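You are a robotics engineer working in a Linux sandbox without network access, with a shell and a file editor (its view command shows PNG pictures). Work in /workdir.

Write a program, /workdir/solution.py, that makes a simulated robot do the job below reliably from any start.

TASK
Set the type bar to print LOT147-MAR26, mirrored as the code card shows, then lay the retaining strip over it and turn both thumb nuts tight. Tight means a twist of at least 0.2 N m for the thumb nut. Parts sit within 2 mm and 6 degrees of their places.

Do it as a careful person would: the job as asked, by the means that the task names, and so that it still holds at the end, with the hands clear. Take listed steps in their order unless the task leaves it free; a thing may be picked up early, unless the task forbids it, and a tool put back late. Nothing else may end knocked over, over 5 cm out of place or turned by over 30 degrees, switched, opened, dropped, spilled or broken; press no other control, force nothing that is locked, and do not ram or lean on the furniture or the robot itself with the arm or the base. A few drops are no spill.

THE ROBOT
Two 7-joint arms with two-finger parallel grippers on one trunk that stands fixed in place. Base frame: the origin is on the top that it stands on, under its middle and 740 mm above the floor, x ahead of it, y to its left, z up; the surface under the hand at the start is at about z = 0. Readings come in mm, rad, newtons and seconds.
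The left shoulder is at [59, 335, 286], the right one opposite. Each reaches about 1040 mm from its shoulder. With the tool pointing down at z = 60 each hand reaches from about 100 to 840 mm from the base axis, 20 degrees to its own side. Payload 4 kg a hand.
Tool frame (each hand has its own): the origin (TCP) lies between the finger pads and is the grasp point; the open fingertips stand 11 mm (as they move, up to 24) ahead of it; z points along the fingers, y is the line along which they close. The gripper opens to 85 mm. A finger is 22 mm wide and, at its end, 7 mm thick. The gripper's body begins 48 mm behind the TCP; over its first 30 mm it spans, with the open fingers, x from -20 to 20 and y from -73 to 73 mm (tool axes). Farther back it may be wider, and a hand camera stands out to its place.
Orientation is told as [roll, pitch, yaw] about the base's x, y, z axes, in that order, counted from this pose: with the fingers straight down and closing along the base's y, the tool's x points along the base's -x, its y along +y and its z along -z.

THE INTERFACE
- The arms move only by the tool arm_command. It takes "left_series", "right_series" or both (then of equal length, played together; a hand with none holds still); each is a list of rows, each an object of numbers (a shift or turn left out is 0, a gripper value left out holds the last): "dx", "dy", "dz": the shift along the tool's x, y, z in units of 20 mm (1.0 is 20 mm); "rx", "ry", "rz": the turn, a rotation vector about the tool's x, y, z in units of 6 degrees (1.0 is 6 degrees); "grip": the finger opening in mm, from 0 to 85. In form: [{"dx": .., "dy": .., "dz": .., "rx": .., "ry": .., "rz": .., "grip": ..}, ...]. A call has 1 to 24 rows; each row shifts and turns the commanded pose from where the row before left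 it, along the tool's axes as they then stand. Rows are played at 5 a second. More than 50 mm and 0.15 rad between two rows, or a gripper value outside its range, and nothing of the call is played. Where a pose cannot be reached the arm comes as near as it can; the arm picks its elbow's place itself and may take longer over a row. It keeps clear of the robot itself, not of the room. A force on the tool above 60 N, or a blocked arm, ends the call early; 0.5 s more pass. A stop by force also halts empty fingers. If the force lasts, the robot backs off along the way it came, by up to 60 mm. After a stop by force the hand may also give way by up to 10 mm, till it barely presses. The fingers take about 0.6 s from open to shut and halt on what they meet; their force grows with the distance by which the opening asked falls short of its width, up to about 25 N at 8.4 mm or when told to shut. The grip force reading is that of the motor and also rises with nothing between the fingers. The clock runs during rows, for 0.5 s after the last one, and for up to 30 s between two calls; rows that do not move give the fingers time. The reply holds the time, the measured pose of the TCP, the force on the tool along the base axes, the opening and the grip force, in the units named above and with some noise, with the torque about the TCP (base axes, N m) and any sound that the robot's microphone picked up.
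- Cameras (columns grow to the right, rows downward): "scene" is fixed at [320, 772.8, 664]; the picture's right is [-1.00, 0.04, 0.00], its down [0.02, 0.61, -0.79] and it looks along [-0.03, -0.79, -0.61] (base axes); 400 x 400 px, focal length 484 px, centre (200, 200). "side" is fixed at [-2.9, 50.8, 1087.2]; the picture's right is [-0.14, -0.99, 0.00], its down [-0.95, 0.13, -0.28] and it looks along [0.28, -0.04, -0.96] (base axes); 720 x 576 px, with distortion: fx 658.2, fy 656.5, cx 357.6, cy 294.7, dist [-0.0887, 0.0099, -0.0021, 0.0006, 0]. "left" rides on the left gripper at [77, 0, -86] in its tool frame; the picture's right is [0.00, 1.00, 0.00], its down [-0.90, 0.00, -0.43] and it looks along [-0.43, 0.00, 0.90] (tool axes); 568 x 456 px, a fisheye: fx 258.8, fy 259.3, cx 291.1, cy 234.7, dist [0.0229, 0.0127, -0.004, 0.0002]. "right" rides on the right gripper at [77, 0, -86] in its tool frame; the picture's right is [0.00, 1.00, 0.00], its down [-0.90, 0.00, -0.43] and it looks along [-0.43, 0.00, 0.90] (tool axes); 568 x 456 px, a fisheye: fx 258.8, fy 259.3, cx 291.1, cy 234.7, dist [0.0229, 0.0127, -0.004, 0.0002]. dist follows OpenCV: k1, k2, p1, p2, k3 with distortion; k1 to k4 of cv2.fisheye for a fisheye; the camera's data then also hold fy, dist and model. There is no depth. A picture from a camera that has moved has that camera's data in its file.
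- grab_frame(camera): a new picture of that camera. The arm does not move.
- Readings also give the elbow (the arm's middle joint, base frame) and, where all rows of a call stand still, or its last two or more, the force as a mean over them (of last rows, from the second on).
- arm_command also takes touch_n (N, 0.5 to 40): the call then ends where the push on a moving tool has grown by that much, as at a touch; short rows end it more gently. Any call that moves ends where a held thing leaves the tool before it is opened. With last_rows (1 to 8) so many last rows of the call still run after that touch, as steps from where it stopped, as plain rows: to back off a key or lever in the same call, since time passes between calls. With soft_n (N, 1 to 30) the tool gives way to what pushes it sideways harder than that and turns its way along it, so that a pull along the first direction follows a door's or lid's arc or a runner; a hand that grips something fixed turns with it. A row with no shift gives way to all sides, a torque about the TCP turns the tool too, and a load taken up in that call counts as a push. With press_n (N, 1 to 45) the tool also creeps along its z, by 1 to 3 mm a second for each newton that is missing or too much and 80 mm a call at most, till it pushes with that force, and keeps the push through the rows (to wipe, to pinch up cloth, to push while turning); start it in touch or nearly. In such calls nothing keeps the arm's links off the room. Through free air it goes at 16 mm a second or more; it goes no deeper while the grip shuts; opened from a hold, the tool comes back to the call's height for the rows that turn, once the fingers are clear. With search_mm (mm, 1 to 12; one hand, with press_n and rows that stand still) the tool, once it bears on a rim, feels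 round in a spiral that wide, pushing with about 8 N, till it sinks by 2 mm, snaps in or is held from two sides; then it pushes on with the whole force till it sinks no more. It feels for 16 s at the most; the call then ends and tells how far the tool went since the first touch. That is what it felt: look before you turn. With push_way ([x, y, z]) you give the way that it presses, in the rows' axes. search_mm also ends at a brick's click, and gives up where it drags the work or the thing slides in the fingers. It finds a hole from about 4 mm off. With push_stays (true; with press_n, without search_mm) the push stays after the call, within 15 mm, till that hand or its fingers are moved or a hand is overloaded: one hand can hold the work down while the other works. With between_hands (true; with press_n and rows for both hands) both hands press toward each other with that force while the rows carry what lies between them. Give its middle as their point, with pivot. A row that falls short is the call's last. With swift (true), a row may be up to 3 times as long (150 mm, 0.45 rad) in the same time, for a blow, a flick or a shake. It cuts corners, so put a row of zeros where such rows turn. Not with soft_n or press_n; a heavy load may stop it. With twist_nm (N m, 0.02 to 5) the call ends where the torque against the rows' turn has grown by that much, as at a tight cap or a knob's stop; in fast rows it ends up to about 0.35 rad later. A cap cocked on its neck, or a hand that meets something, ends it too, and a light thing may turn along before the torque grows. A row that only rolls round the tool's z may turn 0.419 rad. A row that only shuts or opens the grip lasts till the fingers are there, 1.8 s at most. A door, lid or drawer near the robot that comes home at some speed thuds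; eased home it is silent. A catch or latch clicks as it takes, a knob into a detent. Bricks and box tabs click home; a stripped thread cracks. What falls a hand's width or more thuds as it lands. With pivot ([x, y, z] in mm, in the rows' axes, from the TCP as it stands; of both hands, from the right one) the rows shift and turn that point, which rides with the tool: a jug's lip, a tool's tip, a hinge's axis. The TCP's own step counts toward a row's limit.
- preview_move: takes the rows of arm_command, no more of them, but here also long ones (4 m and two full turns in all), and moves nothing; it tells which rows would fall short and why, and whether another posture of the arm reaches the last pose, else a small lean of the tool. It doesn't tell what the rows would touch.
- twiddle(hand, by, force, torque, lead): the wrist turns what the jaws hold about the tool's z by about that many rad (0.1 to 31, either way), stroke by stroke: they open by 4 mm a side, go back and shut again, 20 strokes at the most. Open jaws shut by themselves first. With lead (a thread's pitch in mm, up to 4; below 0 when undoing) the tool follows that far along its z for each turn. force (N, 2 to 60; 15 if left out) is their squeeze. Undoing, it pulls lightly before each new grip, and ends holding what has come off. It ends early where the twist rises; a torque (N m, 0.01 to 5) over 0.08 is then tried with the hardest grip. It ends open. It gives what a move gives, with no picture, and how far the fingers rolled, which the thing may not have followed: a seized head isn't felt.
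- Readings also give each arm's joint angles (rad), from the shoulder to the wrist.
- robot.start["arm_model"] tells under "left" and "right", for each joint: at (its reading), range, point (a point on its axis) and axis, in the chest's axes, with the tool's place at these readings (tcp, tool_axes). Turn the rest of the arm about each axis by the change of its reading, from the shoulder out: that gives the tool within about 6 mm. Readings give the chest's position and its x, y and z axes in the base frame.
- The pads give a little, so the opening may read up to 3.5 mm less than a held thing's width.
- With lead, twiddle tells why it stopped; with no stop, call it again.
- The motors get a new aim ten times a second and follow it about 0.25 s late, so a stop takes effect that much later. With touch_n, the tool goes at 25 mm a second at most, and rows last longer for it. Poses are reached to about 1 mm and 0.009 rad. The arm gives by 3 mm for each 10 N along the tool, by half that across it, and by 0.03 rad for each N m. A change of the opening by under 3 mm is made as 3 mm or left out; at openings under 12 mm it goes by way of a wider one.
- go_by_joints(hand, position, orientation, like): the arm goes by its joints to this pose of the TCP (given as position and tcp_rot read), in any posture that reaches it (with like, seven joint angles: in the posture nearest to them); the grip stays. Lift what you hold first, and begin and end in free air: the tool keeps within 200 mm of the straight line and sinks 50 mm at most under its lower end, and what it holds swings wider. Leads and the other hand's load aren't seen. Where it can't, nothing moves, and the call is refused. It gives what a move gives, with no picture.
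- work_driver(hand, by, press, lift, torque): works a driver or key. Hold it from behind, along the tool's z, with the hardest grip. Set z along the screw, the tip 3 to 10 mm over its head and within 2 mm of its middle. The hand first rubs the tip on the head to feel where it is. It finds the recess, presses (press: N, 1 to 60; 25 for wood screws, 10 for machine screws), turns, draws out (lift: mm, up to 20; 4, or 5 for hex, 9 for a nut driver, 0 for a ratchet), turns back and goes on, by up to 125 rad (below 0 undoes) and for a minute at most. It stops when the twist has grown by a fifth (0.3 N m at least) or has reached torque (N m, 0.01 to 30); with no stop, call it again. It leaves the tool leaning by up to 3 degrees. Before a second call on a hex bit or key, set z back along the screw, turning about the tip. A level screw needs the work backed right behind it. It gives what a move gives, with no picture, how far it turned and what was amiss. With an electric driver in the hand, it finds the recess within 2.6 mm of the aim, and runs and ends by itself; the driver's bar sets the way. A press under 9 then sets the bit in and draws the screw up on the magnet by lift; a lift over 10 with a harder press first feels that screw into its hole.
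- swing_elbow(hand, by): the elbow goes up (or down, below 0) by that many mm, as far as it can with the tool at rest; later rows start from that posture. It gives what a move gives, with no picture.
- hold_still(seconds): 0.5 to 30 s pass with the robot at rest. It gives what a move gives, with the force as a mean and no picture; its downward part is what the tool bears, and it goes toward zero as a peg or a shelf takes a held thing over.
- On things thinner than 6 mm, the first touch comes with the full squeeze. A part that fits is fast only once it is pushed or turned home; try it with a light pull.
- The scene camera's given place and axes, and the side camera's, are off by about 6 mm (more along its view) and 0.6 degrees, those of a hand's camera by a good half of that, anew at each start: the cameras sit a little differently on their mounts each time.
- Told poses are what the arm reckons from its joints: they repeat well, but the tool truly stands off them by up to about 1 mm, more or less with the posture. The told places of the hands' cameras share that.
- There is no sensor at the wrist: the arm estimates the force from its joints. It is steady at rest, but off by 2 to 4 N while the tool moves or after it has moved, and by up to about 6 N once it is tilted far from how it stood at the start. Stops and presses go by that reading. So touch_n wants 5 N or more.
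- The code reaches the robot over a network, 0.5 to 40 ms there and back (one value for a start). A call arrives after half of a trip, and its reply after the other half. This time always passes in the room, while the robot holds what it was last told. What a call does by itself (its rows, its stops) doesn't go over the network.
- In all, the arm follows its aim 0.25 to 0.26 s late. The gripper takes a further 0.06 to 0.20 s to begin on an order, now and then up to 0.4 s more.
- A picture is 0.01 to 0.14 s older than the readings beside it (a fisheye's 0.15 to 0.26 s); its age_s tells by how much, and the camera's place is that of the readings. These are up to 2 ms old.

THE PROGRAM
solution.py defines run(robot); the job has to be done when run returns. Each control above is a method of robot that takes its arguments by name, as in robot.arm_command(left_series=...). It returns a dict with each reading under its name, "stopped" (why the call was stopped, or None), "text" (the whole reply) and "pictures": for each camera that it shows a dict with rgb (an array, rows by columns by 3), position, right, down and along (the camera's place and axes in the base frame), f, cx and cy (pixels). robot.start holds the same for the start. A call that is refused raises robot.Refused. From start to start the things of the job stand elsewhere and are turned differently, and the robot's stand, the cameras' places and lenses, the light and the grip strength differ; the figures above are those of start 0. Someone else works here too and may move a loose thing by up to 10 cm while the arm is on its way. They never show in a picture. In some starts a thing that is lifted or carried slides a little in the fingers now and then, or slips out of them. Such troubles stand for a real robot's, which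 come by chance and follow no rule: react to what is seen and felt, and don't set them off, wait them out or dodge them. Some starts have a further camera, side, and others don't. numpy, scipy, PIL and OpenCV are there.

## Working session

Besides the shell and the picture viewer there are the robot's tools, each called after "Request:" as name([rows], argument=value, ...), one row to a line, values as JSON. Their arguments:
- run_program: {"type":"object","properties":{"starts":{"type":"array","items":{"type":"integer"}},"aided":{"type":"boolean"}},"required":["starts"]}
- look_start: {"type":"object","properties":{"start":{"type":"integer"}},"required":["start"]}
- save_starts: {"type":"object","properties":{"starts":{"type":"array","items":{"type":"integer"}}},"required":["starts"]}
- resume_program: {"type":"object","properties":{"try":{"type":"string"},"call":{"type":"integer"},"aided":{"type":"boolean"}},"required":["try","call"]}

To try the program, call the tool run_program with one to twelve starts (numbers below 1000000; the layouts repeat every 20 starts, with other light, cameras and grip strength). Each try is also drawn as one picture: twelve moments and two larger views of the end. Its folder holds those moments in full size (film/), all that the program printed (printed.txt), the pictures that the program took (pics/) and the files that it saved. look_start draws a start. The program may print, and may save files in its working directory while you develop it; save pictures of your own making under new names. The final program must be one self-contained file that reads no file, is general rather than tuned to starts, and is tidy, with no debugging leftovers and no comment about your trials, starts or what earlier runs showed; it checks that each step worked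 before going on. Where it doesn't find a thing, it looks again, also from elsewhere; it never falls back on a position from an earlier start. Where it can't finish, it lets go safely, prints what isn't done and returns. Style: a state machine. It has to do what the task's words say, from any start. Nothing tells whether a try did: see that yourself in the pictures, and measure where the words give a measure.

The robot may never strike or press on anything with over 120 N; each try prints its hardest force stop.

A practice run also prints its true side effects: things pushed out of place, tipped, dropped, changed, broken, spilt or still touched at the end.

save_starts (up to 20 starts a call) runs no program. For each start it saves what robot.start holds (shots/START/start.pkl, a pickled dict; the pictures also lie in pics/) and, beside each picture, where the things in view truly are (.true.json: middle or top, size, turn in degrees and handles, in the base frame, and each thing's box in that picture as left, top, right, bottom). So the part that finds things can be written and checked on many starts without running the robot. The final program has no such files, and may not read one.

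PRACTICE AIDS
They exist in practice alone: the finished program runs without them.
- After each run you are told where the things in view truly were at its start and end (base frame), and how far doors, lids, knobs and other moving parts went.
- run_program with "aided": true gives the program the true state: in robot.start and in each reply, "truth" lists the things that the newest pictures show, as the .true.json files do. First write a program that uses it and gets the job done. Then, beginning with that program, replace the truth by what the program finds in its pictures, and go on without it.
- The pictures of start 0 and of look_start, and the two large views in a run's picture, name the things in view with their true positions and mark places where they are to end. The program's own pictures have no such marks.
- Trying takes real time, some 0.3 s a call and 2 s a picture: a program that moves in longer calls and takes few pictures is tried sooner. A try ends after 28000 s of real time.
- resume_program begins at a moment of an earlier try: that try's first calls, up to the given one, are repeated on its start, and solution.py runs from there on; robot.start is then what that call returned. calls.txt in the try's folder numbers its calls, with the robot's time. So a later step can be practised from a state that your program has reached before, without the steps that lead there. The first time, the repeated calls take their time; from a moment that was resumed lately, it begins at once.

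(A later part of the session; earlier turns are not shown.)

```bash
cd /workdir; cat src/a_head.py | sed -n 1,182p; sed -n 1,135p src/b_vision.py; sed -n 300,453p src/b_vision.py
```

```text
"""Sets LOT147-MAR26 in the type bar, lays the retaining strip over it and tightens both thumb nuts.

Everything is found with the two hand cameras, whose mounts are calibrated on the empty bar.
Lengths are in mm and angles in degrees, in the base frame unless a name says otherwise.
"""
import itertools
import math
from contextlib import suppress
from dataclasses import dataclass, replace
from functools import lru_cache

import cv2
import numpy as np
from scipy import ndimage
from scipy.cluster.hierarchy import fclusterdata
from scipy.optimize import least_squares
from scipy.spatial.transform import Rotation

CODE = "LOT147-MAR26"

# The bar's x axis runs from its last pocket to its first one, at the robot's right; slugs and strip lie alike.
BAR_SIZE, BAR_TOP, PLATE_SIZE, PLATE_TOP = (283.6, 44.2), 34.0, (330.0, 66.0), 12.0
POCKET_SIZE, POCKET_PITCH, POCKET_FLOOR = (15.3, 25.2), 17.0, 22.0
STUD_X, STUD_TOP = 123.5, 50.0
SLUG_THICK, SLUG_HEAD, SLUG_FOOT, SLUG_LEDGE, SLUG_HIGH, GLYPH_Z = 14.0, 18.0, 24.0, 12.0, 34.0, 33.2
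TRAY_SIZE, TRAY_RIM, TRAY_FLOOR, TRAY_TOP = (190.0, 125.0), 6.0, 4.0, 10.0
STRIP_SIZE, STRIP_THICK, WINDOW_SIZE, REST_SIZE, REST_TOP = (282.0, 42.0), 8.0, (205.8, 19.5), (172.0, 60.0), 12.0
NUT_WIDE, NUT_HIGH, NUT_BORE, NUT_COLLAR, THREAD_PITCH = 26.0, 12.0, 6.0, (13.0, 3.0), 1.0
CARD_HIGH, CARD_LEAN = 265.0, 0.36

# The strokes of each sign as it prints, on a grid of 4 by 6 units of 2 mm.
FONT = {
    "L": [[(0, 6), (0, 0), (4, 0)]],
    "O": [[(1, 0), (0, 1), (0, 5), (1, 6), (3, 6), (4, 5), (4, 1), (3, 0), (1, 0)]],
    "T": [[(0, 6), (4, 6)], [(2, 6), (2, 0)]],
    "M": [[(0, 0), (0, 6), (2, 2.6), (4, 6), (4, 0)]],
    "A": [[(0, 0), (2, 6), (4, 0)], [(0.7, 2), (3.3, 2)]],
    "R": [[(0, 0), (0, 6), (3, 6), (4, 5), (4, 4), (3, 3), (0, 3)], [(2, 3), (4, 0)]],
    "F": [[(4, 6), (0, 6), (0, 0)], [(0, 3), (3, 3)]],
    "-": [[(0, 3), (4, 3)]],
    "1": [[(0.5, 4.5), (2, 6), (2, 0)], [(0.3, 0), (3.7, 0)]],
    "2": [[(0, 5), (1, 6), (3, 6), (4, 5), (4, 4), (0, 0), (4, 0)]],
    "3": [[(0, 6), (4, 6), (2, 3.5), (3, 3.5), (4, 2.5), (4, 1), (3, 0), (0, 0)]],
    "4": [[(3, 0), (3, 6), (0, 2), (4, 2)]],
    "5": [[(4, 6), (0, 6), (0, 3.5), (3, 3.5), (4, 2.5), (4, 1), (3, 0), (0, 0)]],
    "6": [[(3.5, 6), (1.5, 6), (0, 4), (0, 1), (1, 0), (3, 0), (4, 1), (4, 2.5), (3, 3.5), (0, 3.5)]],
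    "7": [[(0, 6), (4, 6), (1.5, 0)]],
}
SYMMETRIC = "O-"


# ---------------------------------------------------------------- geometry

UP = np.array([0.0, 0.0, 1.0])
TOOL_DOWN = np.diag([-1.0, 1.0, -1.0])
CAMERA_AT = np.array([77.0, 0.0, -86.0])


def about_y(angle):
    c, s = math.cos(math.radians(angle)), math.sin(math.radians(angle))
    return np.array([[c, 0, s], [0, 1, 0], [-s, 0, c]])


def about_z(angle):
    c, s = math.cos(math.radians(angle)), math.sin(math.radians(angle))
    return np.array([[c, -s, 0], [s, c, 0], [0, 0, 1]])


def wrapped(angle, period=360.0):
    return (angle + period / 2) % period - period / 2


def apart(a, b):
    """The level distance of two points."""
    return math.hypot(a[0] - b[0], a[1] - b[1])


@dataclass(frozen=True, eq=False)
class Place:
    """Where a thing stands: the middle of its underside and its turn about the vertical."""
    p: np.ndarray
    yaw: float = 0.0
    is_flat: bool = True

    def point(self, local):
        return self.p + np.asarray(local, float) @ about_z(self.yaw).T

    def local(self, point):
        return (np.asarray(point, float) - self.p) @ about_z(self.yaw)

    def shifted(self, x=0.0, y=0.0, z=0.0):
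        return Place(self.point([x, y, z]), self.yaw)


@dataclass(frozen=True, eq=False)
class Pose:
    """A pose of the tool: pointing down, turned by yaw, then tilted about its closing line (camera up)."""
    p: np.ndarray
    yaw: float
    tilt: float = 0.0

    @property
    def axes(self):
        return about_z(self.yaw) @ TOOL_DOWN @ about_y(self.tilt)

    def raised(self, by):
        return replace(self, p=self.p + by * UP)

    def at_least(self, height):
        return self.raised(max(0.0, height - self.p[2]))

    def toward(self, other, part):
        return Pose(self.p + part * (other.p - self.p), self.yaw + part * (other.yaw - self.yaw),
                    self.tilt + part * (other.tilt - self.tilt))


def line(start, end, step=45.0, turn=8.0):
    """Poses from start (left out) to end, in steps of at most that shift and turn."""
    count = max(1, math.ceil(np.linalg.norm(end.p - start.p) / step),
                math.ceil(math.hypot(end.yaw - start.yaw, end.tilt - start.tilt) / turn))
    return [start.toward(end, (i + 1) / count) for i in range(count)]


def grid(half_x, half_y, step):
    """Points of a level grid about the origin, x by y by 3."""
    nx, ny = round(half_x / step), round(half_y / step)
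    x, y = np.meshgrid(np.arange(-nx, nx + 1) * step, np.arange(-ny, ny + 1) * step, indexing="ij")
    return np.dstack([x, y, np.zeros_like(x)]).astype(float)


def outline(size, pieces=(1, 1), centre=0.0):
    """The edges of a level rectangle, anticlockwise and cut into pieces, as pairs of points."""
    corners = np.array([(-1, -1, 0), (1, -1, 0), (1, 1, 0), (-1, 1, 0)]) * [size[0] / 2, size[1] / 2, 0]
    corners += [centre, 0, 0]
    edges = []
    for i in range(4):
        marks = np.linspace(corners[i], corners[(i + 1) % 4], pieces[i % 2] + 1)
        edges += zip(marks[:-1], marks[1:])
    return np.array(edges)


def block(size, bottom, top):
    """The corners of an upright box."""
    return np.concatenate([outline(size)[:, 0] + height * UP for height in (bottom, top)])


def drum(wide, bottom, top):
    """Points round the two ends of an upright cylinder."""
    return np.array([about_z(turn) @ [wide / 2, 0.0, height] for turn in range(0, 360, 18) for height in (bottom, top)])


def along(edges, count=10):
    part = np.linspace(0.1, 0.9, count)[None, :, None]
    return edges[:, :1] * (1 - part) + edges[:, 1:] * part


def box_gap(points, place, size):
    """The level distance of points from a rectangle, below 0 inside it."""
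    over = np.abs(place.local(points)[..., :2]) - np.asarray(size) / 2
    return np.linalg.norm(np.maximum(over, 0), axis=-1) + np.minimum(over.max(axis=-1), 0)


def pocket_x(index):
    return ((len(CODE) - 1) / 2 - index) * POCKET_PITCH


def tip_ahead(opening):
    """How far the fingertips stand ahead of the TCP."""
    return float(np.interp(opening, [0, 18, 26, 42, 60, 85], [24.0, 24.4, 24.1, 22.6, 19.2, 11.0]))


@lru_cache(maxsize=None)
def hand_hull(opening):
    """Points on the outside of fingers, gripper, cameras and wrist, in the tool frame."""
    tip, half = tip_ahead(opening), opening / 2
    points = [(x, side * y, tip - back) for back, thick in ((0, 7.5), (9, 8), (18, 10), (28, 17), (40, 27))
              for x in (-11, -4, 4, 11) for side in (-1, 1) for y in (half, half + thick)]
    blocks = [((-20, 20), 70, (-48, -78)), ((70, 97), 15, (-76, -112)), ((82,), 48, (-130, -155)),
              ((-58,), 18, (-80, -102, -125))]
    points += [(x, y, z) for xs, wide, zs in blocks for x in xs for y in np.linspace(-wide, wide, 3 + wide // 12) for z in zs]
    points += [(46 * math.cos(a), 46 * math.sin(a), z) for a in np.arange(8) * math.pi / 4 for z in (-95, -125, -190, -290)]
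    return np.array(points, float)


# ---------------------------------------------------------------- vision

def sample(image, pixels):
    """The image at these (column, row) pairs."""
    count = pixels.size // 2
    rows = np.resize(pixels.astype(np.float32), (count // 256 + 1, 256, 2))
    values = cv2.remap(image, rows, None, cv2.INTER_LINEAR, borderMode=cv2.BORDER_REPLICATE)
    return values.reshape((-1,) + image.shape[2:])[:count].reshape(pixels.shape[:-1] + image.shape[2:])


class Eye:
    """What is known of one hand's camera: the error of its mount and its colours for wood and paper."""

    def __init__(self):
        self.mount = np.zeros(6)
        self.wood, self.paper = -0.45, 0.0


class View:
    """One picture of a hand's fisheye camera."""

    def __init__(self, picture, eye, tcp, tool, opening):
        self.eye, self.tcp, self.tool, self.opening = eye, tcp, tool, opening
        rgb = np.asarray(picture["rgb"], np.float32)[..., :3]
        self.light, self.red, self.blue = rgb.mean(axis=2), rgb[..., 0], rgb[..., 2]
        self.log_light = np.log(self.light + 15)
        self.colour = np.log(cv2.GaussianBlur(rgb, (0, 0), 0.6) + 6)
        self.blueness = self.colour[..., 2] - self.colour[..., 0]
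        u, _, v = np.linalg.svd(np.array([picture["right"], picture["down"], picture["along"]], float).T)
        self.told_axes, self.told_place = u @ v, tcp + tool @ CAMERA_AT
        self.focal = np.array([picture["f"], picture.get("fy", picture["f"])], float)
        self.centre = np.array([picture["cx"], picture["cy"]], float)
        self.lens = np.array(picture["dist"][:4], float)

    @property
    def tone(self):
        """Blueness on a scale with the table's wood at 0 and white paper at 1."""
        return (self.blueness - np.float32(self.eye.wood)) / np.float32(self.eye.paper - self.eye.wood)

    @property
    def place(self):
        return self.told_place + self.told_axes @ self.eye.mount[:3]

    def in_camera(self, points, mount=None):
        mount = self.eye.mount if mount is None else mount
        return ((points - self.told_place) @ self.told_axes - mount[:3]) @ Rotation.from_rotvec(mount[3:]).as_matrix()

    def project(self, points, mount=None):
        q = self.in_camera(points, mount)
        off = np.hypot(q[..., 0], q[..., 1]) + 1e-9
        angle = np.arctan2(off, q[..., 2])
        a2, k = angle ** 2, self.lens
        bent = angle * (1 + a2 * (k[0] + a2 * (k[1] + a2 * (k[2] + a2 * k[3]))))
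        return q[..., :2] * (bent / off)[..., None] * self.focal + self.centre

    def sees(self, points):
        """Which points lie in the picture and are not hidden by the gripper."""
        q, pixels = self.in_camera(points), self.project(points)
        seen = q[..., 2] > 0.5 * np.linalg.norm(q, axis=-1)
        seen &= np.all((pixels > 4) & (pixels < np.array(self.light.shape[::-1]) - 5), axis=-1)
        origin, ray = (self.place - self.tcp) @ self.tool, (points - self.place) @ self.tool
        tip, half = tip_ahead(self.opening), self.opening / 2
        for x, front in ((20.0, -10.0), (12.0, tip + 2), (-12.0, tip + 2)):
            part = (x - origin[0]) / np.minimum(ray[..., 0], -1e-6)
            y, z = np.abs(origin[1] + part * ray[..., 1]), origin[2] + part * ray[..., 2]
            finger = (z < front) & (y > half - 1) & (y < half + 12 + 0.8 * (tip - z))
            seen &= ~((part < 1) & (finger | (z < -45)))
        return seen

    def at(self, image, points):
        return sample(image, self.project(points))

    def at_height(self, point, height):
        """The point of that height on the line of sight through a point."""
        ray = point - self.place
        return self.place + ray * ((height - self.place[2]) / ray[..., 2])[..., None]


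def mosaic(views, points, channel):
    """A channel at these points, each from the view that looks at it most steeply, and which points were seen."""
    values, best = None, np.zeros(points.shape[:-1])
    for view in views:
        ray = view.place - points
        steep = np.where(view.sees(points), ray[..., 2] / np.linalg.norm(ray, axis=-1), 0.0)
        seen = view.at(getattr(view, channel), points)
        values = np.zeros_like(seen) if values is None else values
        better = steep > best
        values[better], best[better] = seen[better], steep[better]
    return values, best > 0


def disc(radius):
    return cv2.getStructuringElement(cv2.MORPH_ELLIPSE, (2 * radius + 1, 2 * radius + 1))


def morph(mask, operation, radius):
    return cv2.morphologyEx(mask.astype(np.uint8), operation, disc(radius)).astype(bool)


def blobs(mask, least):
    """The connected parts of a mask with at least that many cells, the largest first."""
    labels, count = ndimage.label(mask)
    sizes = np.bincount(labels.ravel(), minlength=count + 1)[1:]
    return [labels == i + 1 for i in np.argsort(-sizes) if sizes[i] >= least]


def peaks(score, least, spacing):
    """The cells of a score's local maxima, the highest first."""
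    cells = np.argwhere((score >= ndimage.maximum_filter(score, spacing)) & (score > least))
    return sorted(map(tuple, cells), key=lambda cell: -score[cell])


def long_box(points):
    """The place and size of the least rectangle round level points, its x axis toward the robot's right."""
    (x, y), (a, b), yaw = cv2.minAreaRect(points[:, :2].astype(np.float32))
    if a < b:
        a, b, yaw = b, a, yaw + 90
    return Place(np.array([x, y, 0.0]), wrapped(yaw + 90, 180) - 90), (a, b)


def learn_colours(view):
    """Takes the camera's colours from a view of the table with a card at its far side."""
    points = grid(250, 300, 4) + [view.place[0] + 60, view.place[1], 0]
    values = view.at(view.blueness, points)[view.sees(points) & (view.at(view.light, points) > 45)]
    levels = np.arange(-1.4, 0.8, 0.01)
    counts = ndimage.gaussian_filter1d(np.histogram(values, np.r_[levels, 0.8] - 0.005)[0].astype(float), 3)
    wood = levels[np.argmax(counts * (levels < np.percentile(values, 45)))]
    view.eye.wood = wood
    tops = counts * (counts >= ndimage.maximum_filter1d(counts, 11)) * (np.abs(levels - wood - 0.55) < 0.3)
    view.eye.paper = levels[np.argmax(tops)] if tops.any() else wood + 0.45


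def find_edges(image, pixels, window):
    white, evenness = np.median(light[ground]), 0.85 if sign == "-" else 0.55
    return bool(view.sees(points[::11, ::15]).all() and np.median(light[ink > 0.85]) < 0.5 * white
                and np.percentile(light[ground], 8) > evenness * white and 0.22 < np.median(view.at(view.tone, points)[ground]) < 1.6)


def find_faces(view, centre, reach, allowed):
    """Reads the upturned slug faces at the height of centre; allowed(points) tells where they may be."""
    points = grid(reach, reach, 1.0) + centre
    light, tone = view.at(view.light, points), view.at(view.tone, points)
    white = cv2.morphologyEx(light, cv2.MORPH_CLOSE, disc(3))
    pale = cv2.GaussianBlur((tone > 0.25).astype(np.float32), (0, 0), 3.0)
    ink = cv2.GaussianBlur(np.where(tone > 0.1, 1 - light / (white + 1), 0).astype(np.float32), (0, 0), 3.5)
    score = ink * (pale > 0.6) * view.sees(points) * allowed(points)
    faces = []
    for cell in peaks(score, 0.04, 11)[:30]:
        best, second = read_face(view, points[cell])[:2]
        if best[0] > 0.77 and 1 - second[0] > 1.2 * (1 - best[0]) and looks_like_face(view, *best[1:]):
            faces.append(best)
    return sorted(faces, key=lambda face: -face[0])


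def find_nuts(views, centre, half_x, half_y, allowed):
    """Brass rings with a dark bore whose tops lie at the height of centre, as (score, middle), the best first."""
    step = 1.5
    points = grid(half_x, half_y, step) + centre
    offsets = grid(24, 24, step)
    radius, bearing = np.hypot(offsets[..., 0], offsets[..., 1]), np.arctan2(offsets[..., 1], offsets[..., 0])

    def mean(image, inner, outer, sector=True):
        kernel = ((radius >= inner) & (radius <= outer) & sector).astype(np.float32)
        return cv2.filter2D(image, -1, kernel / kernel.sum(), borderType=cv2.BORDER_REPLICATE)

    found = []
    for view in views:
        colour, tone = view.at(view.colour, points), view.at(view.tone, points)
        light = colour[..., :2].mean(axis=2)
        brass = np.dstack([1.5 * light, colour[..., 1] - colour[..., 2]])
        rims = []
        for middle in np.arange(8) * math.pi / 4:
            sector = np.cos(bearing - middle) > 0.9
            rims.append(np.linalg.norm(mean(brass, 6, 11, sector) - mean(brass, 16, 21, sector), axis=2))
        rim = np.sort(rims, axis=0)[1:4].mean(axis=0)
        bore = np.min([mean(light, 5, 10, np.cos(bearing - middle) > 0.7) for middle in np.arange(4) * math.pi / 2], axis=0)
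        score = np.sqrt(np.maximum(bore - mean(light, 0, 2.2), 0) * rim) * (mean(tone, 5, 11) < 0.25)
        score *= morph(view.sees(points), cv2.MORPH_ERODE, 7) & allowed(points)
        found += [(score[cell], points[cell]) for cell in peaks(score, 0.22, 15)]
    nuts = []
    for score, point in sorted(found, key=lambda nut: -nut[0]):
        if all(apart(point, other) > 20 for _, other in nuts):
            nuts.append((score, point))
    return nuts


def find_bore(view, top, reach=2.0):
    """The middle of a nut's bore near a point of its top, and how much darker it is than the brass."""
    shifts, patch = grid(reach, reach, 0.2).reshape(-1, 3), grid(6, 6, 0.5).reshape(-1, 3)
    radius = np.linalg.norm(patch, axis=1)
    light = view.at(view.light, top + shifts[:, None] + patch)
    bore, brass = (light[:, ring].mean(axis=1) for ring in (radius <= NUT_BORE / 2, (radius > 3.4) & (radius < 5.5)))
    best = np.argmax(brass - bore)
    return top + shifts[best], 1 - bore[best] / (brass[best] + 1)


def unevenness(view, top):
    """How much the light varies from the bore outward over a nut: little on its flat top, much round its collar."""
    radii, bearings = np.arange(5.0, 10.1, 0.5), np.radians(np.arange(0, 360, 15))
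    spokes = radii[:, None, None] * np.stack([np.cos(bearings), np.sin(bearings), 0 * bearings], axis=-1)
    light = view.at(view.log_light, top + spokes)
    return np.median(np.std(light - np.vander(radii, 2) @ np.polyfit(radii, light, 1), axis=0))


def silhouette(view, solids, middle, half):
    """How much of each cell of a level 1 mm grid round a point is hidden by convex solids."""
    fine = np.zeros((8 * half + 4, 8 * half + 4), np.uint8)
    for solid in solids:
        corners = 4 * ((view.at_height(solid, middle[2]) - middle)[:, 1::-1] + half) + 1.5
        cv2.fillConvexPoly(fine, cv2.convexHull(np.round(corners).astype(np.int32)), 255)
    return cv2.resize(fine, None, fx=0.25, fy=0.25, interpolation=cv2.INTER_AREA) / np.float32(255)


def slug_colour(known, steel, view, points):
    """From -1 to 1: how much each cell of such a grid looks like a slug, which is bluer than wood and warmer than steel.
    It is 0 where known solids account for the cell, and in shadows before the steel solids, which are warm too."""
    half, tone, light = len(points) // 2, view.at(view.tone, points), view.at(view.light, points)
    hidden, on_steel = (cv2.dilate(silhouette(view, solids, points[half, half], half), disc(1)) for solids in (known, steel))
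    weight, warmth = view.sees(points) * (1 - hidden), (1.15 - tone) / 0.1
    on_steel = on_steel * weight > 0.5
    if on_steel.sum() > 500:
        lit = on_steel & (light > 0.75 * np.percentile(light[on_steel], 75))
        warmth = np.where(on_steel, np.minimum((0.93 * np.median(tone[lit]) - tone) / 0.04, lit), warmth)
    return np.float32(np.clip(np.minimum((tone - 0.4) / 0.2, warmth), -1, 1) * weight)


def brass_colour(view, points):
    """From -1 to 1: how much each cell of a level grid looks like brass. That is yellower than the wood round it,
    or else glares, which counts for half. A glare that is almost white tells nothing."""
    def over_ground(values):
        values = values - np.median(values[is_wood])
        return values - (cv2.medianBlur(np.clip(120 * values * is_wood + 128.5, 0, 255).astype(np.uint8), 61) - 128.0) / 120

    tone, (red, green, blue) = view.at(view.tone, points), np.moveaxis(view.at(view.colour, points), -1, 0)
    is_wood = tone <= max(0.5, tone.min())
    yellow, orange = over_ground(green - blue), over_ground(red - green)
    hue = cv2.morphologyEx(np.minimum(yellow, yellow - 1.5 * orange) * (view.at(view.light, points) > 25), cv2.MORPH_CLOSE, disc(1))
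    glare = (over_ground(green) > 0.3) & (yellow + orange > -0.25)
    least = np.select([glare, (view.at(view.red, points) > 232) & (tone < 0.9)], [0.5, 0.0], -1.0)
    return np.float32(np.clip(hue / 0.1 - 1, least, 1) * view.sees(points))


def is_brass(views, top):
    """Whether a ring round this point has the colour of brass in one of the views."""
    offsets = grid(45, 45, 1.5)
    ring = np.abs(np.linalg.norm(offsets, axis=-1) - 7.5) < 3.5
    return any(brass_colour(view, top + offsets)[ring].mean() > -0.15 for view in views if view.sees(top))


def fit_silhouette(views, colour, shapes, middle, turns, reach):
    """Tries shapes, each a list of convex solids, at these turns and within reach of a point, on the patches that
    colour(view, grid) marks. Gives the best one's match, 1 where it covers a patch exactly, its index and its place."""
    half, trials = 40, []
    patches = [colour(view, grid(half + reach, half + reach, 1.0) + middle) for view in views]
    for (index, solids), turn in itertools.product(enumerate(shapes), turns):
        shadows = [silhouette(view, Place(middle, turn).point(solids), middle, half) for view in views]
        score = sum(cv2.matchTemplate(image, shadow, cv2.TM_CCORR)
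                    - cv2.matchTemplate(np.maximum(image, 0), cv2.dilate(shadow, disc(3)) - shadow, cv2.TM_CCORR)
                    for image, shadow in zip(patches, shadows))
        i, j = np.unravel_index(np.argmax(score), score.shape)
        trials.append((score[i, j], score[i, j] / np.sum(shadows), index, Place(middle + [i - reach, j - reach, 0], turn)))
    return max(trials, key=lambda trial: trial[0])[1:]


def find_strip(views, near):
    """The place of the blue strip in a region of points at about its height."""
    tone, seen = mosaic(views, near, "tone")
    for blob in blobs(morph(seen & (tone > 1.7), cv2.MORPH_CLOSE, 2), 500):
        place, size = long_box(near[blob])
        if 0.85 < size[0] / STRIP_SIZE[0] < 1.25 and 0.6 < size[1] / STRIP_SIZE[1] < 1.6:
            return place
    return None


def fit_strip(views, strip, doubt, reach, heights=(0.0,)):
    """Fits the strip's top face, from a guess of its place. Gives the place, the slopes across and along it
    in degrees, and the share of its edges that agree. doubt is for x, y, z, yaw and the slopes."""
    blues = [view.blue - np.float32(math.exp(view.eye.wood)) * view.red for view in views]
    points, middle = along(STRIP_EDGES), best_place(views[0], blues[0], STRIP_EDGES, strip, reach, heights).p

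    def placed(x):
        return middle + x[:3] + points @ Rotation.from_euler("xyz", [x[4], x[5], strip.yaw + x[3]], degrees=True).as_matrix().T

    usable = np.concatenate([view.sees(placed(np.zeros(6))).all(axis=1) for view in views])
    x, share = fit_edges(blues, lambda x: [view.project(placed(x)) for view in views], usable, np.zeros(6),
                         np.array(doubt, float), 2.0, (7, 4, 2.5, 1.5))
    return Place(middle + x[:3], strip.yaw + x[3]), x[4:], share
```

```bash
cd /workdir; cat src/d_parts.py src/e_scene.py
```

```text
# ---------------------------------------------------------------- parts

@dataclass(frozen=True, eq=False)
class Grasp:
    """How an arm holds a part: with the tool at pose, the part stands at place."""
    arm: Arm
    pose: Pose
    place: Place
    width: float

    def pose_for(self, place):
        """The pose of the tool that brings the part to this place."""
        turn = wrapped(place.yaw - self.place.yaw)
        return self.arm.wound(Pose(place.p + about_z(turn) @ (self.pose.p - self.place.p), self.pose.yaw + turn, self.pose.tilt))

    def place_at(self, tcp, axes):
        """Where the part is with the tool there."""
        turn = axes @ self.pose.axes.T
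        return Place(tcp + turn @ (self.place.p - self.pose.p), self.place.yaw + math.degrees(math.atan2(turn[1, 0], turn[0, 0])))


def triangulate(first, first_point, second, second_point):
    """The point on the second view's line of sight that lies nearest to the first view's."""
    slopes = [(point - view.place) / (point - view.place)[2] for view, point in ((first, first_point), (second, second_point))]
    parting, miss = slopes[1] - slopes[0], first.at_height(first_point, second_point[2]) - second_point
    return second_point + slopes[1] * (miss @ parting) / (parting @ parting)


def level(height, levels):
    """A measured height, or the known level that it stands for."""
    nearest = min(levels, key=lambda known: abs(known - height))
    return nearest if abs(nearest - height) < 2.5 else max(height, 0.0)


class Part:
    """A loose thing of the job. Its place is None as long as it is not known."""
    name = ""
    size, high = (0.0, 0.0), 0.0
    tip_height, finger_room = 0.0, 16.0
    look_height, seat_doubt, play = 100.0, 4.0, 1.3
    rim, seat, release_room, swing = 0.0, 0.0, 10.0, 0.0

    def __init__(self):
        self.place, self.done, self.troubles = None, False, 0

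    def corners(self, place):
        rim = outline(self.size, (math.ceil(self.size[0] / 15), 2))[:, 0]
        return place.point(np.concatenate([rim, rim + self.high * UP]))

    def grasp(self, arm, turn, tilt, width, at=(0.0, 0.0)):
        """The grasp at a point of the part, with the tool turned against it and tilted by these angles."""
        pose = Pose(np.zeros(3), self.place.yaw + turn, tilt)
        tip = self.tip_height + 11 * abs(math.sin(math.radians(tilt)))
        middle = self.place.point([*at, (tip + self.high) / 2])
        reach = tip_ahead(width) + (self.high - tip) / 2 / pose.axes[2, 2]
        tcp = middle - reach * pose.axes[:, 2]
        return Grasp(arm, arm.wound(replace(pose, p=tcp)), self.place, width)

    def grasps(self, arm):
        """The grasps from which the part can be put in its place."""
        return [self.grasp(arm, turn, 0.0, self.size[1]) for turn in (0.0, 180.0)]

    def other_grasps(self, arm):
        """The grasps that only serve to bring the part to a better spot."""
        return []

    def targets(self, grasp):
        """The places in which the part is right, as the arm that holds it reckons them."""
        raise NotImplementedError

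    def sight(self, view, scene):
        """Finds the part anywhere in a view. Tells whether it did."""
        raise NotImplementedError

    def measure(self, first, second, floors):
        """The exact place from the view in which it was sighted and a closer one, or None. It may be on one of floors."""
        raise NotImplementedError

    def find_near(self, view, place):
        """The exact place of the part where it is expected within a few millimetres, or None."""
        raise NotImplementedError

    def find_in_hand(self, view, place):
        """The same for the part in the fingers."""
        raise NotImplementedError

    def sits_at(self, view, place):
        seen = self.find_near(view, place)
        return seen is not None and apart(seen.p, place.p) < 1.8 and abs(wrapped(seen.yaw - place.yaw)) < 6


class Slug(Part):
    size, high = (SLUG_THICK, SLUG_FOOT), SLUG_HIGH
    tip_height = SLUG_LEDGE + 3.5
    rim, seat = BAR_TOP, POCKET_FLOOR

    def __init__(self, sign):
        super().__init__()
        self.sign, self.name = sign, f"slug {sign}"

    def grasps(self, arm):
        """The fingers stand a little aside, away from the slug in the pocket before."""
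        return [self.grasp(arm, turn, 0.0, SLUG_HEAD, (-3.0, 0.0)) for turn in (0.0, 180.0)]

    def other_grasps(self, arm):
        return [self.grasp(arm, turn, tilt, SLUG_THICK if turn % 180 else SLUG_HEAD)
                for turn in (0.0, 90.0, 180.0, 270.0) for tilt in (0.0, -15.0, 15.0, -30.0, 30.0)]

    def targets(self, grasp):
        return [grasp.arm.bar.shifted(pocket_x(CODE.index(self.sign)), 0.0, POCKET_FLOOR)]

    def stand_under(self, face, yaw):
        """The place of the slug with that face; a sign that reads alike both ways is taken as turned near yaw."""
        turn = yaw + wrapped(face.yaw - yaw, 180) if self.sign in SYMMETRIC else face.yaw
        return Place(face.p - GLYPH_Z * UP, turn)

    def sight(self, view, scene):
        return self in scene.read_slugs(view, self.place.p + GLYPH_Z * UP)

    def measure(self, first, second, floors):
        sighted, near = self.find_near(first, self.place), self.find_near(second, self.place, 7)
        if sighted is None or near is None:
            return None
        face = triangulate(first, sighted.p + GLYPH_Z * UP, second, near.p + GLYPH_Z * UP)
        height = level(face[2] - GLYPH_Z, floors)
        return Place(second.at_height(face, height + GLYPH_Z) - GLYPH_Z * UP, near.yaw)

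    def find_near(self, view, place, reach=4):
        match, _, face = read_face(view, place.p + GLYPH_Z * UP, reach, [self.sign], place.yaw + np.arange(-10, 11, 10))[0]
        return self.stand_under(face, place.yaw) if match > 0.76 else None

    def find_in_hand(self, view, place):
        """The fingers set the slug's turn and its place along their closing line."""
        seen = self.find_near(view, place)
        if seen is None or abs(wrapped(seen.yaw - place.yaw)) > 8:
            return None
        return Place(seen.p - (seen.p - view.tcp) @ view.tool[:, 1] * view.tool[:, 1], place.yaw)


class Strip(Part):
    name = "retaining strip"
    size, high = STRIP_SIZE, STRIP_THICK
    tip_height = 2.0
    look_height, play = 220.0, 5.0
    rim, seat, release_room = POCKET_FLOOR + SLUG_HIGH, BAR_TOP, 14.0
    rail_y, rail_width = (STRIP_SIZE[1] + WINDOW_SIZE[1]) / 4, 12.0

    def grasps(self, arm):
        return super().grasps(arm) if self.place.is_flat else []

    def other_grasps(self, arm):
        """Across the whole strip, or across one of its rails with a finger in the middle of the window."""
        aside = (self.rail_width + self.finger_room) / 2 + 4.0
        holds = ((0.0, self.size[1]), (-aside, self.rail_width), (aside, self.rail_width))
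        return [self.grasp(arm, turn, 0.0, width, (x, y))
                for x in (0.0, -30.0, 30.0) for y, width in holds for turn in (0.0, 180.0)]

    def targets(self, grasp):
        bar = grasp.arm.bar
        return [Place(bar.p + BAR_TOP * UP, bar.yaw + turn) for turn in (0.0, 180.0)]

    def sight(self, view, scene):
        rough = find_strip([view], grid(240, 300, 2.5) + self.place.p + STRIP_THICK * UP)
        if rough is None:
            return False
        self.place, _, share = fit_strip([view], rough, (6, 6, 8, 2, 8, 3), 20, np.arange(0.0, 61.0, 6.0))
        return share > 0.5

    def measure(self, first, second, floors):
        """A strip that leans is given the height of its lower edge."""
        found, (roll, pitch), share = fit_strip([first, second], self.place, (3, 3, 4, 2, 8, 3), 4)
        is_flat = abs(roll) < 8 and abs(pitch) < 2
        lean = 0.0 if is_flat else math.sin(math.radians(roll))
        x, y, z = found.point([0.0, -lean * STRIP_THICK / 2, -abs(lean) * STRIP_SIZE[1] / 2])
        return Place(np.array([x, y, level(z, floors)]), found.yaw, is_flat) if share > 0.5 else None

    def find_near(self, view, place):
        frame = place.point(along(outline((2 * STUD_X - 20, 2 * self.rail_y), (8, 1))) + STRIP_THICK * UP)
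        found, _, share = fit_strip([view], place, (3, 3, 0.1, 2, 0.1, 0.1), 8)
        return found if share > 0.4 and np.sum(view.sees(frame) & (view.at(view.tone, frame) < 1.6)) < 0.1 * view.sees(frame).sum() else None

    def sits_at(self, view, place):
        seen = self.find_near(view, place)
        return seen is not None and np.all(np.abs(place.local(seen.p)[:2]) < (3.0, 1.8)) and abs(wrapped(seen.yaw - place.yaw)) < 2

    def find_in_hand(self, view, place):
        found, slopes, share = fit_strip([view], place, (3, 3, 1, 2, 0.5, 2), 5)
        if share > 0.5 and abs(slopes[1]) > 2:
            raise Trouble("the retaining strip hangs askew in the fingers")
        return Place(np.r_[found.p[:2], place.p[2]], found.yaw) if share > 0.5 else None


class Nut(Part):
    size, high = (NUT_WIDE, NUT_WIDE), NUT_HIGH
    tip_height, finger_room, seat_doubt, play = 2.5, 18.0, 1.4, 2.5
    rim, seat, release_room, swing = STUD_TOP, STUD_TOP - 2.0, 7.0, 70.0

    def __init__(self, end):
        super().__init__()
        self.end, self.name = end, "right thumb nut" if end > 0 else "left thumb nut"

    def grasps(self, arm):
        return [self.grasp(arm, turn, 0.0, NUT_WIDE) for turn in np.arange(0.0, 360.0, 30.0)]

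    def other_grasps(self, arm):
        return [self.grasp(arm, turn, tilt, NUT_WIDE) for turn in np.arange(0.0, 360.0, 45.0) for tilt in (0.0, -15.0, 15.0, -30.0, 30.0)]

    def targets(self, grasp):
        bar = grasp.arm.bar
        first_stroke = bar.yaw + self.swing / 2 + grasp.place.yaw - grasp.pose.yaw
        return [Place(bar.point([self.end * STUD_X, 0.0, self.seat]), first_stroke + turn) for turn in (0.0, 180.0)]

    def sight(self, view, scene):
        top = self.place.p + NUT_HIGH * UP
        found = find_nuts([view], top, 120, 120, scene.is_table)
        found = [point for score, point in found if score > max(0.45, 0.65 * found[0][0])]
        if found:
            self.place = Place(min(found, key=lambda point: apart(point, top)) - NUT_HIGH * UP, scene.bar.yaw)
        return bool(found)

    def measure(self, first, second, floors):
        sighted, near = self.find_near(first, self.place), self.find_near(second, self.place, 4.0)
        if sighted is None or near is None:
            return None
        top = triangulate(first, sighted.p + NUT_HIGH * UP, second, near.p + NUT_HIGH * UP)
        height = level(top[2] - NUT_HIGH, floors)
        return Place(first.at_height(sighted.p + NUT_HIGH * UP, height + NUT_HIGH) - NUT_HIGH * UP, near.yaw)

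    def find_near(self, view, place, reach=3.0):
        top, darkness = find_bore(view, place.p + NUT_HIGH * UP, reach)
        return Place(top - NUT_HIGH * UP, place.yaw) if darkness > 0.2 else None

    def find_in_hand(self, view, place):
        return self.find_near(view, place, 5.0)

    def is_upside_down(self, views):
        return np.mean([unevenness(view, self.place.p + NUT_HIGH * UP) for view in views]) > 0.038

    def sits_at(self, view, place):
        """Whether brass hides the blue strip all round the stud."""
        ring = np.concatenate([Place(place.p, turn).point([[6.0, 0.0, 9.0], [9.0, 0.0, 9.0]]) for turn in range(0, 360, 15)])
        return np.mean(view.at(view.tone, ring) < 0.6) > 0.85


@dataclass(frozen=True, eq=False)
class Posture:
    """A way to lie. The part's convex solids are spun about its axis and leaned over by the first of leans; the
    further leans lead back to upright, each with the fingers on that width and that far clear of the table."""
    kind: str
    upright: tuple
    spin: float
    leans: tuple
    width: float = 0.0
    clear: float = 0.0

    @property
    def leaned(self):
        return np.array(self.upright) @ (about_y(self.leans[0]) @ about_z(self.spin)).T

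    @property
    def origin(self):
        """Where the upright part's own origin lies, from the middle of the underside."""
        low, high = self.leaned.min(axis=(0, 1)), self.leaned.max(axis=(0, 1))
        return -np.r_[(low + high)[:2] / 2, low[2]]

    @property
    def solids(self):
        return self.leaned + self.origin


SLUG_SOLIDS = (block((SLUG_THICK, SLUG_FOOT), 0.0, SLUG_LEDGE), block((SLUG_THICK, SLUG_HEAD), SLUG_LEDGE, SLUG_HIGH))
EDGE_LEAN = 90 + math.degrees(math.atan2((SLUG_FOOT - SLUG_HEAD) / 2, SLUG_HIGH - SLUG_LEDGE))
SLUG_POSTURES = [Posture("slug", SLUG_SOLIDS, 0.0, (0.0,)),
                 Posture("slug", SLUG_SOLIDS, 0.0, (90.0, 0.0), SLUG_HEAD, SLUG_LEDGE + 1.5),
                 Posture("slug", SLUG_SOLIDS, 90.0, (EDGE_LEAN, 0.0), SLUG_THICK, 8.0),
                 Posture("slug", SLUG_SOLIDS, 90.0, (180.0, EDGE_LEAN, 0.0), SLUG_THICK, 8.0)]
NUT_SOLIDS = (drum(NUT_COLLAR[0], 0.0, NUT_COLLAR[1]), drum(NUT_WIDE, NUT_COLLAR[1], NUT_HIGH))
NUT_UPSIDE_DOWN, NUT_ON_EDGE, NUT_UPRIGHT = [Posture("thumb nut", NUT_SOLIDS, 0.0, leans, NUT_WIDE, 1.5)
                                             for leans in ((180.0, 90.0, 0.0), (90.0, 0.0), (0.0,))]


class Fallen(Part):
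    """A slug or nut that has to be brought to a free spot and stood up there."""
    finger_room = 13.0

    def __init__(self, posture, place):
        super().__init__()
        self.posture, self.place, self.name = posture, place, f"fallen {posture.kind}"
        self.high = np.ptp(posture.solids[..., 2])
        self.tip_height = float(np.interp(self.high, (12.0, 14.0, 26.0, 34.0), (2.5, 7.5, 11.0, 15.5)))
        self.size = np.ptp(posture.solids[posture.solids[..., 2] > self.tip_height], axis=0)[:2]

    @classmethod
    def find(cls, views, colour, postures, point, floors):
        """The part of that colour which the views show near a point, in one of the postures and on a floor, or None."""
        shapes = [posture.solids for posture in postures]
        fits = [fit_silhouette(views, colour, shapes, np.r_[point[:2], floor], range(0, 360, 15), 24) for floor in floors(point, 20.0)]
        _, _, rough = max(fits, key=lambda fit: fit[0] - 0.3 * (fit[2].p[2] not in floors(fit[2].p, 3.0)))
        match, index, place = fit_silhouette(views, colour, shapes, rough.p, range(0, 360, 5), 8)
        return cls(postures[index], place) if match > (0.3 if place.p[2] < BAR_TOP else 0.15) else None

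    @property
    def is_upright(self):
        return len(self.posture.leans) == 1

    def grasps(self, arm):
        return []

    def other_grasps(self, arm):
        turns = np.arange(0.0, 360.0, 45.0 if self.posture in (NUT_UPSIDE_DOWN, NUT_UPRIGHT) else 90.0)
        return [self.grasp(arm, turn, tilt, self.size[0 if turn % 180 else 1]) for turn in turns for tilt in (0.0, -15.0, 15.0)]

    def turning(self, arm, first_tilt):
        """The grasp for turning the part over, the part in its next posture and the same hold on that."""
        def tcp_height(tilt, clear):
            return clear + tip_ahead(now.width) * math.cos(math.radians(tilt)) + 11 * abs(math.sin(math.radians(tilt)))

        def hold(tcp, tilt):
            return Grasp(arm, arm.wound(Pose(self.place.point(tcp), self.place.yaw, tilt)), self.place, now.width)

        now, then = self.posture, replace(self.posture, leans=self.posture.leans[1:])
        turn = then.leans[0] - now.leans[0]
        tcp, rotation = tcp_height(first_tilt, 1.5) * UP, about_y(turn)
        missing = tcp_height(first_tilt + turn, now.clear) - (rotation @ (tcp - now.origin) + then.origin)[2]
        tcp[0] = missing / rotation[2, 0]
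        return hold(tcp, first_tilt), Fallen(then, self.place), hold(rotation @ (tcp - now.origin) + then.origin, first_tilt + turn)


# ---------------------------------------------------------------- scene

TABLE_MIDDLE, TABLE_HALF, CELL = np.array([370.0, 0.0, 0.0]), (330.0, 580.0), 2.5
MAST_COLUMNS, ARM_RADIUS, HAND_RADIUS = [((10.0, 0.0), 60.0, 150.0), ((-10.0, 0.0), 45.0, np.inf)], 55.0, 80.0
LOOSE_TOP = TRAY_FLOOR + SLUG_HIGH


class Scene:
    """Where the things stand, as far as the cameras have told, and how much room they leave."""

    def __init__(self, arms):
        self.arms = arms
        self.slugs = {sign: Slug(sign) for sign in FONT}
        self.strip, self.nuts = Strip(), [Nut(1), Nut(-1)]
        self.steps = [self.slugs[sign] for sign in CODE] + [self.strip] + self.nuts
        self.bar, self.rest, self.trays = None, None, []
        self.specks, self.lumps, self.failed_grasps, self.is_bar_searched = [], [], [], False
        self.card_y = self.card_x = np.zeros(1)

    def survey(self, views):
        """Takes the places of everything that is not yet put in from views of the whole table."""
        table = grid(*TABLE_HALF, CELL) + TABLE_MIDDLE
        if all(arm.bar is None for arm in self.arms):
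            self.bar = self.find_bar(views, table + 18 * UP)
        if self.bar is None:
            raise Trouble("the type bar is not in sight")
        if not self.strip.done:
            strip = find_strip(views, table + (REST_TOP + STRIP_THICK) * UP)
            self.strip.place = strip and Place(strip.p + REST_TOP * UP, strip.yaw)
            self.rest = self.rest or self.strip.place
        self.find_cards(views, table)
        self.find_specks(views, table + 28 * UP)
        self.find_trays(views)
        self.find_waiting_nuts(views)
        self.is_bar_searched = False

    @staticmethod
    def find_bar(views, table):
        """The bar is a grey patch of its size with the table's wood all round it."""
        tone, seen = mosaic(views, table, "tone")
        grey = morph(seen & (tone > 0.55) & (tone < 1.7), cv2.MORPH_CLOSE, 1)
        for blob in blobs(morph(grey, cv2.MORPH_OPEN, 7), 1500):
            place, size = long_box(table[blob])
            is_wood = (seen & (tone < 0.45))[np.abs(box_gap(table, place, size) - 20) < 8]
            if abs(size[0] - PLATE_SIZE[0]) < 40 and abs(size[1] - PLATE_SIZE[1]) < 25 and is_wood.mean() > 0.75:
                return place
        return None

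    def find_cards(self, views, table):
        """Finds the line at the table's far side where the standing cards begin. Other things may stand beside them."""
        tone, seen = mosaic(views, table, "tone")
        pale = seen & (tone > 0.55) & (table[..., 0] > self.bar.p[0] + 100)
        if self.strip.place is not None:
            pale &= box_gap(table, self.strip.place, STRIP_SIZE) > 10
        large = morph(morph(pale, cv2.MORPH_CLOSE, 3), cv2.MORPH_OPEN, 8)
        front = np.where(large, table[..., 0], table[-1, 0, 0] - 60).min(axis=0)
        for beside in (slice(None, np.argmax(large.any(axis=0)) + 30), slice(-np.argmax(large.any(axis=0)[::-1]) - 30, None)):
            front[beside] = front[beside].min()
        self.card_y = table[0, :, 1]
        self.card_x = ndimage.grey_erosion(front, structure=-0.3 * CELL * np.abs(np.arange(-12, 13)))

    def find_specks(self, views, table):
        """Notes the small pale things on the table, which have to be read from close by."""
        tone, seen = mosaic(views, table, "tone")
        ground = cv2.medianBlur(np.clip(50 * tone + 128, 0, 255).astype(np.uint8), 25) / 50 - 128 / 50
        pale = (tone > np.maximum(ground + 0.45, 0.2)) & (tone < 1.7) & self.is_table(table) & morph(seen, cv2.MORPH_ERODE, 8)
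        specks = [table[blob].mean(axis=0) for blob in blobs(morph(pale, cv2.MORPH_OPEN, 1), 14) if blob.sum() < 500]
        self.specks, self.lumps = [speck for speck in specks if self.card_gap(speck * [1, 1, 0]) > 20], []
        for slug in self.slugs.values():
            slug.place = slug.place if slug.done else None

    def find_trays(self, views):
        """Fits a tray round each group of specks, and forgets the specks that are far from trays and bar."""
        if not self.trays and len(self.specks) > 1:
            specks, labels = np.array(self.specks), fclusterdata(self.specks, 68, "distance")
            self.trays = [long_box(specks[labels == label])[0] for label in set(labels) if np.sum(labels == label) > 3]
        for index, tray in enumerate(self.trays):
            view = min(views, key=lambda view: apart(view.place, tray.p))
            self.trays[index] = best_place(view, -np.minimum(view.tone, 0.1), TRAY_EDGES, tray, 20, (0.0,), np.arange(-9.0, 9.1, 1.5))
        if self.trays:
            self.specks = [speck for speck in self.specks if self.tray_gap(speck) < 120 or box_gap(speck, self.bar, PLATE_SIZE) < 220]

    def find_waiting_nuts(self, views):
        """Takes the clear rings for nuts, and where those are too few, other patches of brass."""
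        waiting, middle = [nut for nut in self.nuts if not nut.done], TABLE_MIDDLE + NUT_HIGH * UP
        rings = find_nuts(views, middle, *TABLE_HALF, self.is_table)
        found = [point for score, point in rings if score > 0.4 and is_brass(views, point)]
        if len(found) < len(waiting):
            points = grid(*TABLE_HALF, 1.5) + middle
            brass = np.any([brass_colour(view, points) > 0.6 for view in views], axis=0)
            patches = [points[blob].mean(axis=0) for blob in blobs(morph(brass & self.is_table(points), cv2.MORPH_OPEN, 2), 40)]
            found += [patch for patch in patches if all(apart(patch, other) > 20 for other in found)]
        found = sorted(found[:len(waiting)], key=lambda point: point[1])
        for nut in reversed(waiting):
            nut.place = Place(found.pop() - NUT_HIGH * UP, self.bar.yaw) if found else None

    def tray_gap(self, point):
        return min((box_gap(point, tray, TRAY_SIZE) for tray in self.trays), default=math.inf)

    def read_slugs(self, view, centre):
        """Notes the places of the slugs that stand round a point at the height of their faces, and gives them."""
        read = []
        for _, sign, face in find_faces(view, centre, 120, self.is_table):
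            slug = self.slugs[sign]
            if not slug.done and slug not in read:
                slug.place = slug.stand_under(face, self.bar.yaw)
                self.specks = [speck for speck in self.specks if apart(speck, face.p) > 18]
                self.lumps = [lump for lump in self.lumps if apart(lump, face.p) > 18]
                read.append(slug)
        return read

    def lump_colour(self, view, points):
        """Marks what looks like a slug and is none of those that have been read."""
        known = [solid for slug in self.slugs.values() if slug.place is not None for solid in slug.place.point(SLUG_SOLIDS)]
        return slug_colour(known, self.bar.point([block(PLATE_SIZE, 0.0, PLATE_TOP), block(BAR_SIZE, 0.0, BAR_TOP)]), view, points)

    def find_lumps(self, view, centre):
        """Notes what looks like a slug round a point and has shown no sign."""
        points = grid(120, 120, 1.0) + np.r_[centre[:2], 20.0]
        pale = (self.lump_colour(view, points) > 0.7) & self.is_table(points)
        for blob in blobs(morph(pale, cv2.MORPH_OPEN, 4), 150):
            lump = points[blob].mean(axis=0)
            is_new = all(apart(lump, other) > 20 for other in self.specks + self.lumps)
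            if is_new and blob.sum() < 2000 and self.card_gap(view.at_height(lump, 0.0)) > 20:
                self.lumps.append(lump)

    def patches_on_bar(self, views, colour):
        """The middles of the patches of that colour on the bar and beside it, the clearest first, without known nuts."""
        found, points = [], grid(200, 200, 1.0) + self.bar.p + 45 * UP
        for view in views:
            is_near = (box_gap(points, self.bar, PLATE_SIZE) < 20) & (np.linalg.norm((points - view.place)[..., :2], axis=-1) < 110)
            score = cv2.GaussianBlur(np.maximum(colour(view, points), 0), (0, 0), 5) * is_near
            found += [(score[cell], points[cell]) for cell in peaks(score, 0.45, 25)]
        known, patches = [nut.place.p for nut in self.nuts if nut.place is not None], []
        for _, point in sorted(found, key=lambda pair: -pair[0]):
            if all(apart(point, other) > 22 for other in known + patches):
                patches.append(point)
        return patches

    def robot_gap(self, points):
        columns = MAST_COLUMNS + [(arm.shoulder[:2], ARM_RADIUS, np.inf) for arm in self.arms]
        return np.min([np.maximum(np.linalg.norm(points[..., :2] - middle, axis=-1) - radius, points[..., 2] - top)
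                       for middle, radius, top in columns], axis=0)

    def card_gap(self, points):
        face = np.interp(points[..., 1], self.card_y, self.card_x) + CARD_LEAN * np.minimum(points[..., 2], CARD_HIGH)
        return np.maximum(face - points[..., 0], points[..., 2] - CARD_HIGH)

    def is_table(self, points):
        """Which points lie over the table or a tray."""
        level_points = points * [1, 1, 0]
        free = (self.card_gap(level_points) > 4) & (self.robot_gap(points) > 15) & (box_gap(points, self.bar, PLATE_SIZE) > 6)
        if self.strip.place is not None and not self.strip.done:
            free &= box_gap(points, self.strip.place, STRIP_SIZE) > 6
        return free

    def tall_gap(self, points, arm):
        """The distance of points from the cards and from the rest of the robot, with its other hand parked."""
        other = next(other for other in self.arms if other is not arm).parking.p
        hand = np.maximum(np.linalg.norm(points[..., :2] - other[:2], axis=-1) - HAND_RADIUS, other[2] - 25 - points[..., 2])
        return np.minimum(np.minimum(self.card_gap(points), self.robot_gap(points)), hand).min()

    def travel_gap(self, points, arm):
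        """The distance of points from everything, wherever the loose things may be."""
        bar = np.maximum(box_gap(points, self.bar, PLATE_SIZE), points[..., 2] - POCKET_FLOOR - SLUG_HIGH) if self.bar else np.inf
        return min(self.tall_gap(points, arm), np.min(bar), points[..., 2].min() - LOOSE_TOP)

    def low_gap(self, points, part):
        """The distance of points from the low things on the table other than this part."""
        others = [other for other in [*self.slugs.values(), self.strip, *self.nuts] if other.place is not None and other is not part]
        blocks = [(other.place, other.size, other.place.p[2] + other.high) for other in others]
        blocks += [(Place(speck), (26.0, 26.0), LOOSE_TOP) for speck in self.specks + self.lumps]
        blocks += [(self.bar, PLATE_SIZE, PLATE_TOP), (self.bar, BAR_SIZE, BAR_TOP)]
        blocks += [(self.bar.shifted(end * STUD_X), (12.0, 12.0), STUD_TOP) for end in (-1, 1)]
        blocks += [(self.rest, REST_SIZE, REST_TOP)] if self.rest else []
        rims = [(np.abs(box_gap(points, tray, TRAY_SIZE) + TRAY_RIM / 2) - TRAY_RIM / 2 - 1, TRAY_TOP) for tray in self.trays]
        gaps = rims + [(box_gap(points, place, size), top) for place, size, top in blocks]
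        return min(np.maximum(gap, points[..., 2] - top).min() for gap, top in gaps)

    def floors(self, point, doubt, part=None):
        """The heights at which a part may lie whose middle is at this point, or off it by up to doubt."""
        tops = [(self.bar, PLATE_SIZE, PLATE_TOP), (self.bar, BAR_SIZE, BAR_TOP), (self.rest, REST_SIZE, REST_TOP)]
        tops += [(tray, TRAY_SIZE, TRAY_FLOOR) for tray in self.trays]
        tops += [(other.place, other.size, other.place.p[2] + other.high) for other in self.steps
                 if other.place is not None and other is not part and (other.done or other is self.strip)]
        gaps = [(box_gap(point, place, size), top) for place, size, top in tops if place is not None] + [(-math.inf, 0.0)]
        lowest = max(top for gap, top in gaps if gap < -doubt)
        return sorted({top for gap, top in gaps if gap < doubt and top >= lowest})

    def is_bare(self, point, part):
        """Whether the table round a point leaves room for the part and a hand."""
        return self.card_gap(point) > 60 and self.low_gap(point, part) > 38 and self.tray_gap(point) > 0

    def failures_near(self, pose):
        return sum(apart(other.p, pose.p) < 12 and abs(wrapped(other.yaw - pose.yaw, 180)) < 20 for other in self.failed_grasps)


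def hull_points(poses, opening, load=None):
    """The outside of the hand, and of a load given in the tool frame, at each of the poses."""
    hull = hand_hull(round(opening))
    hull = hull if load is None else np.concatenate([hull, load])
    return np.concatenate([pose.p + hull @ pose.axes.T for pose in poses])
```

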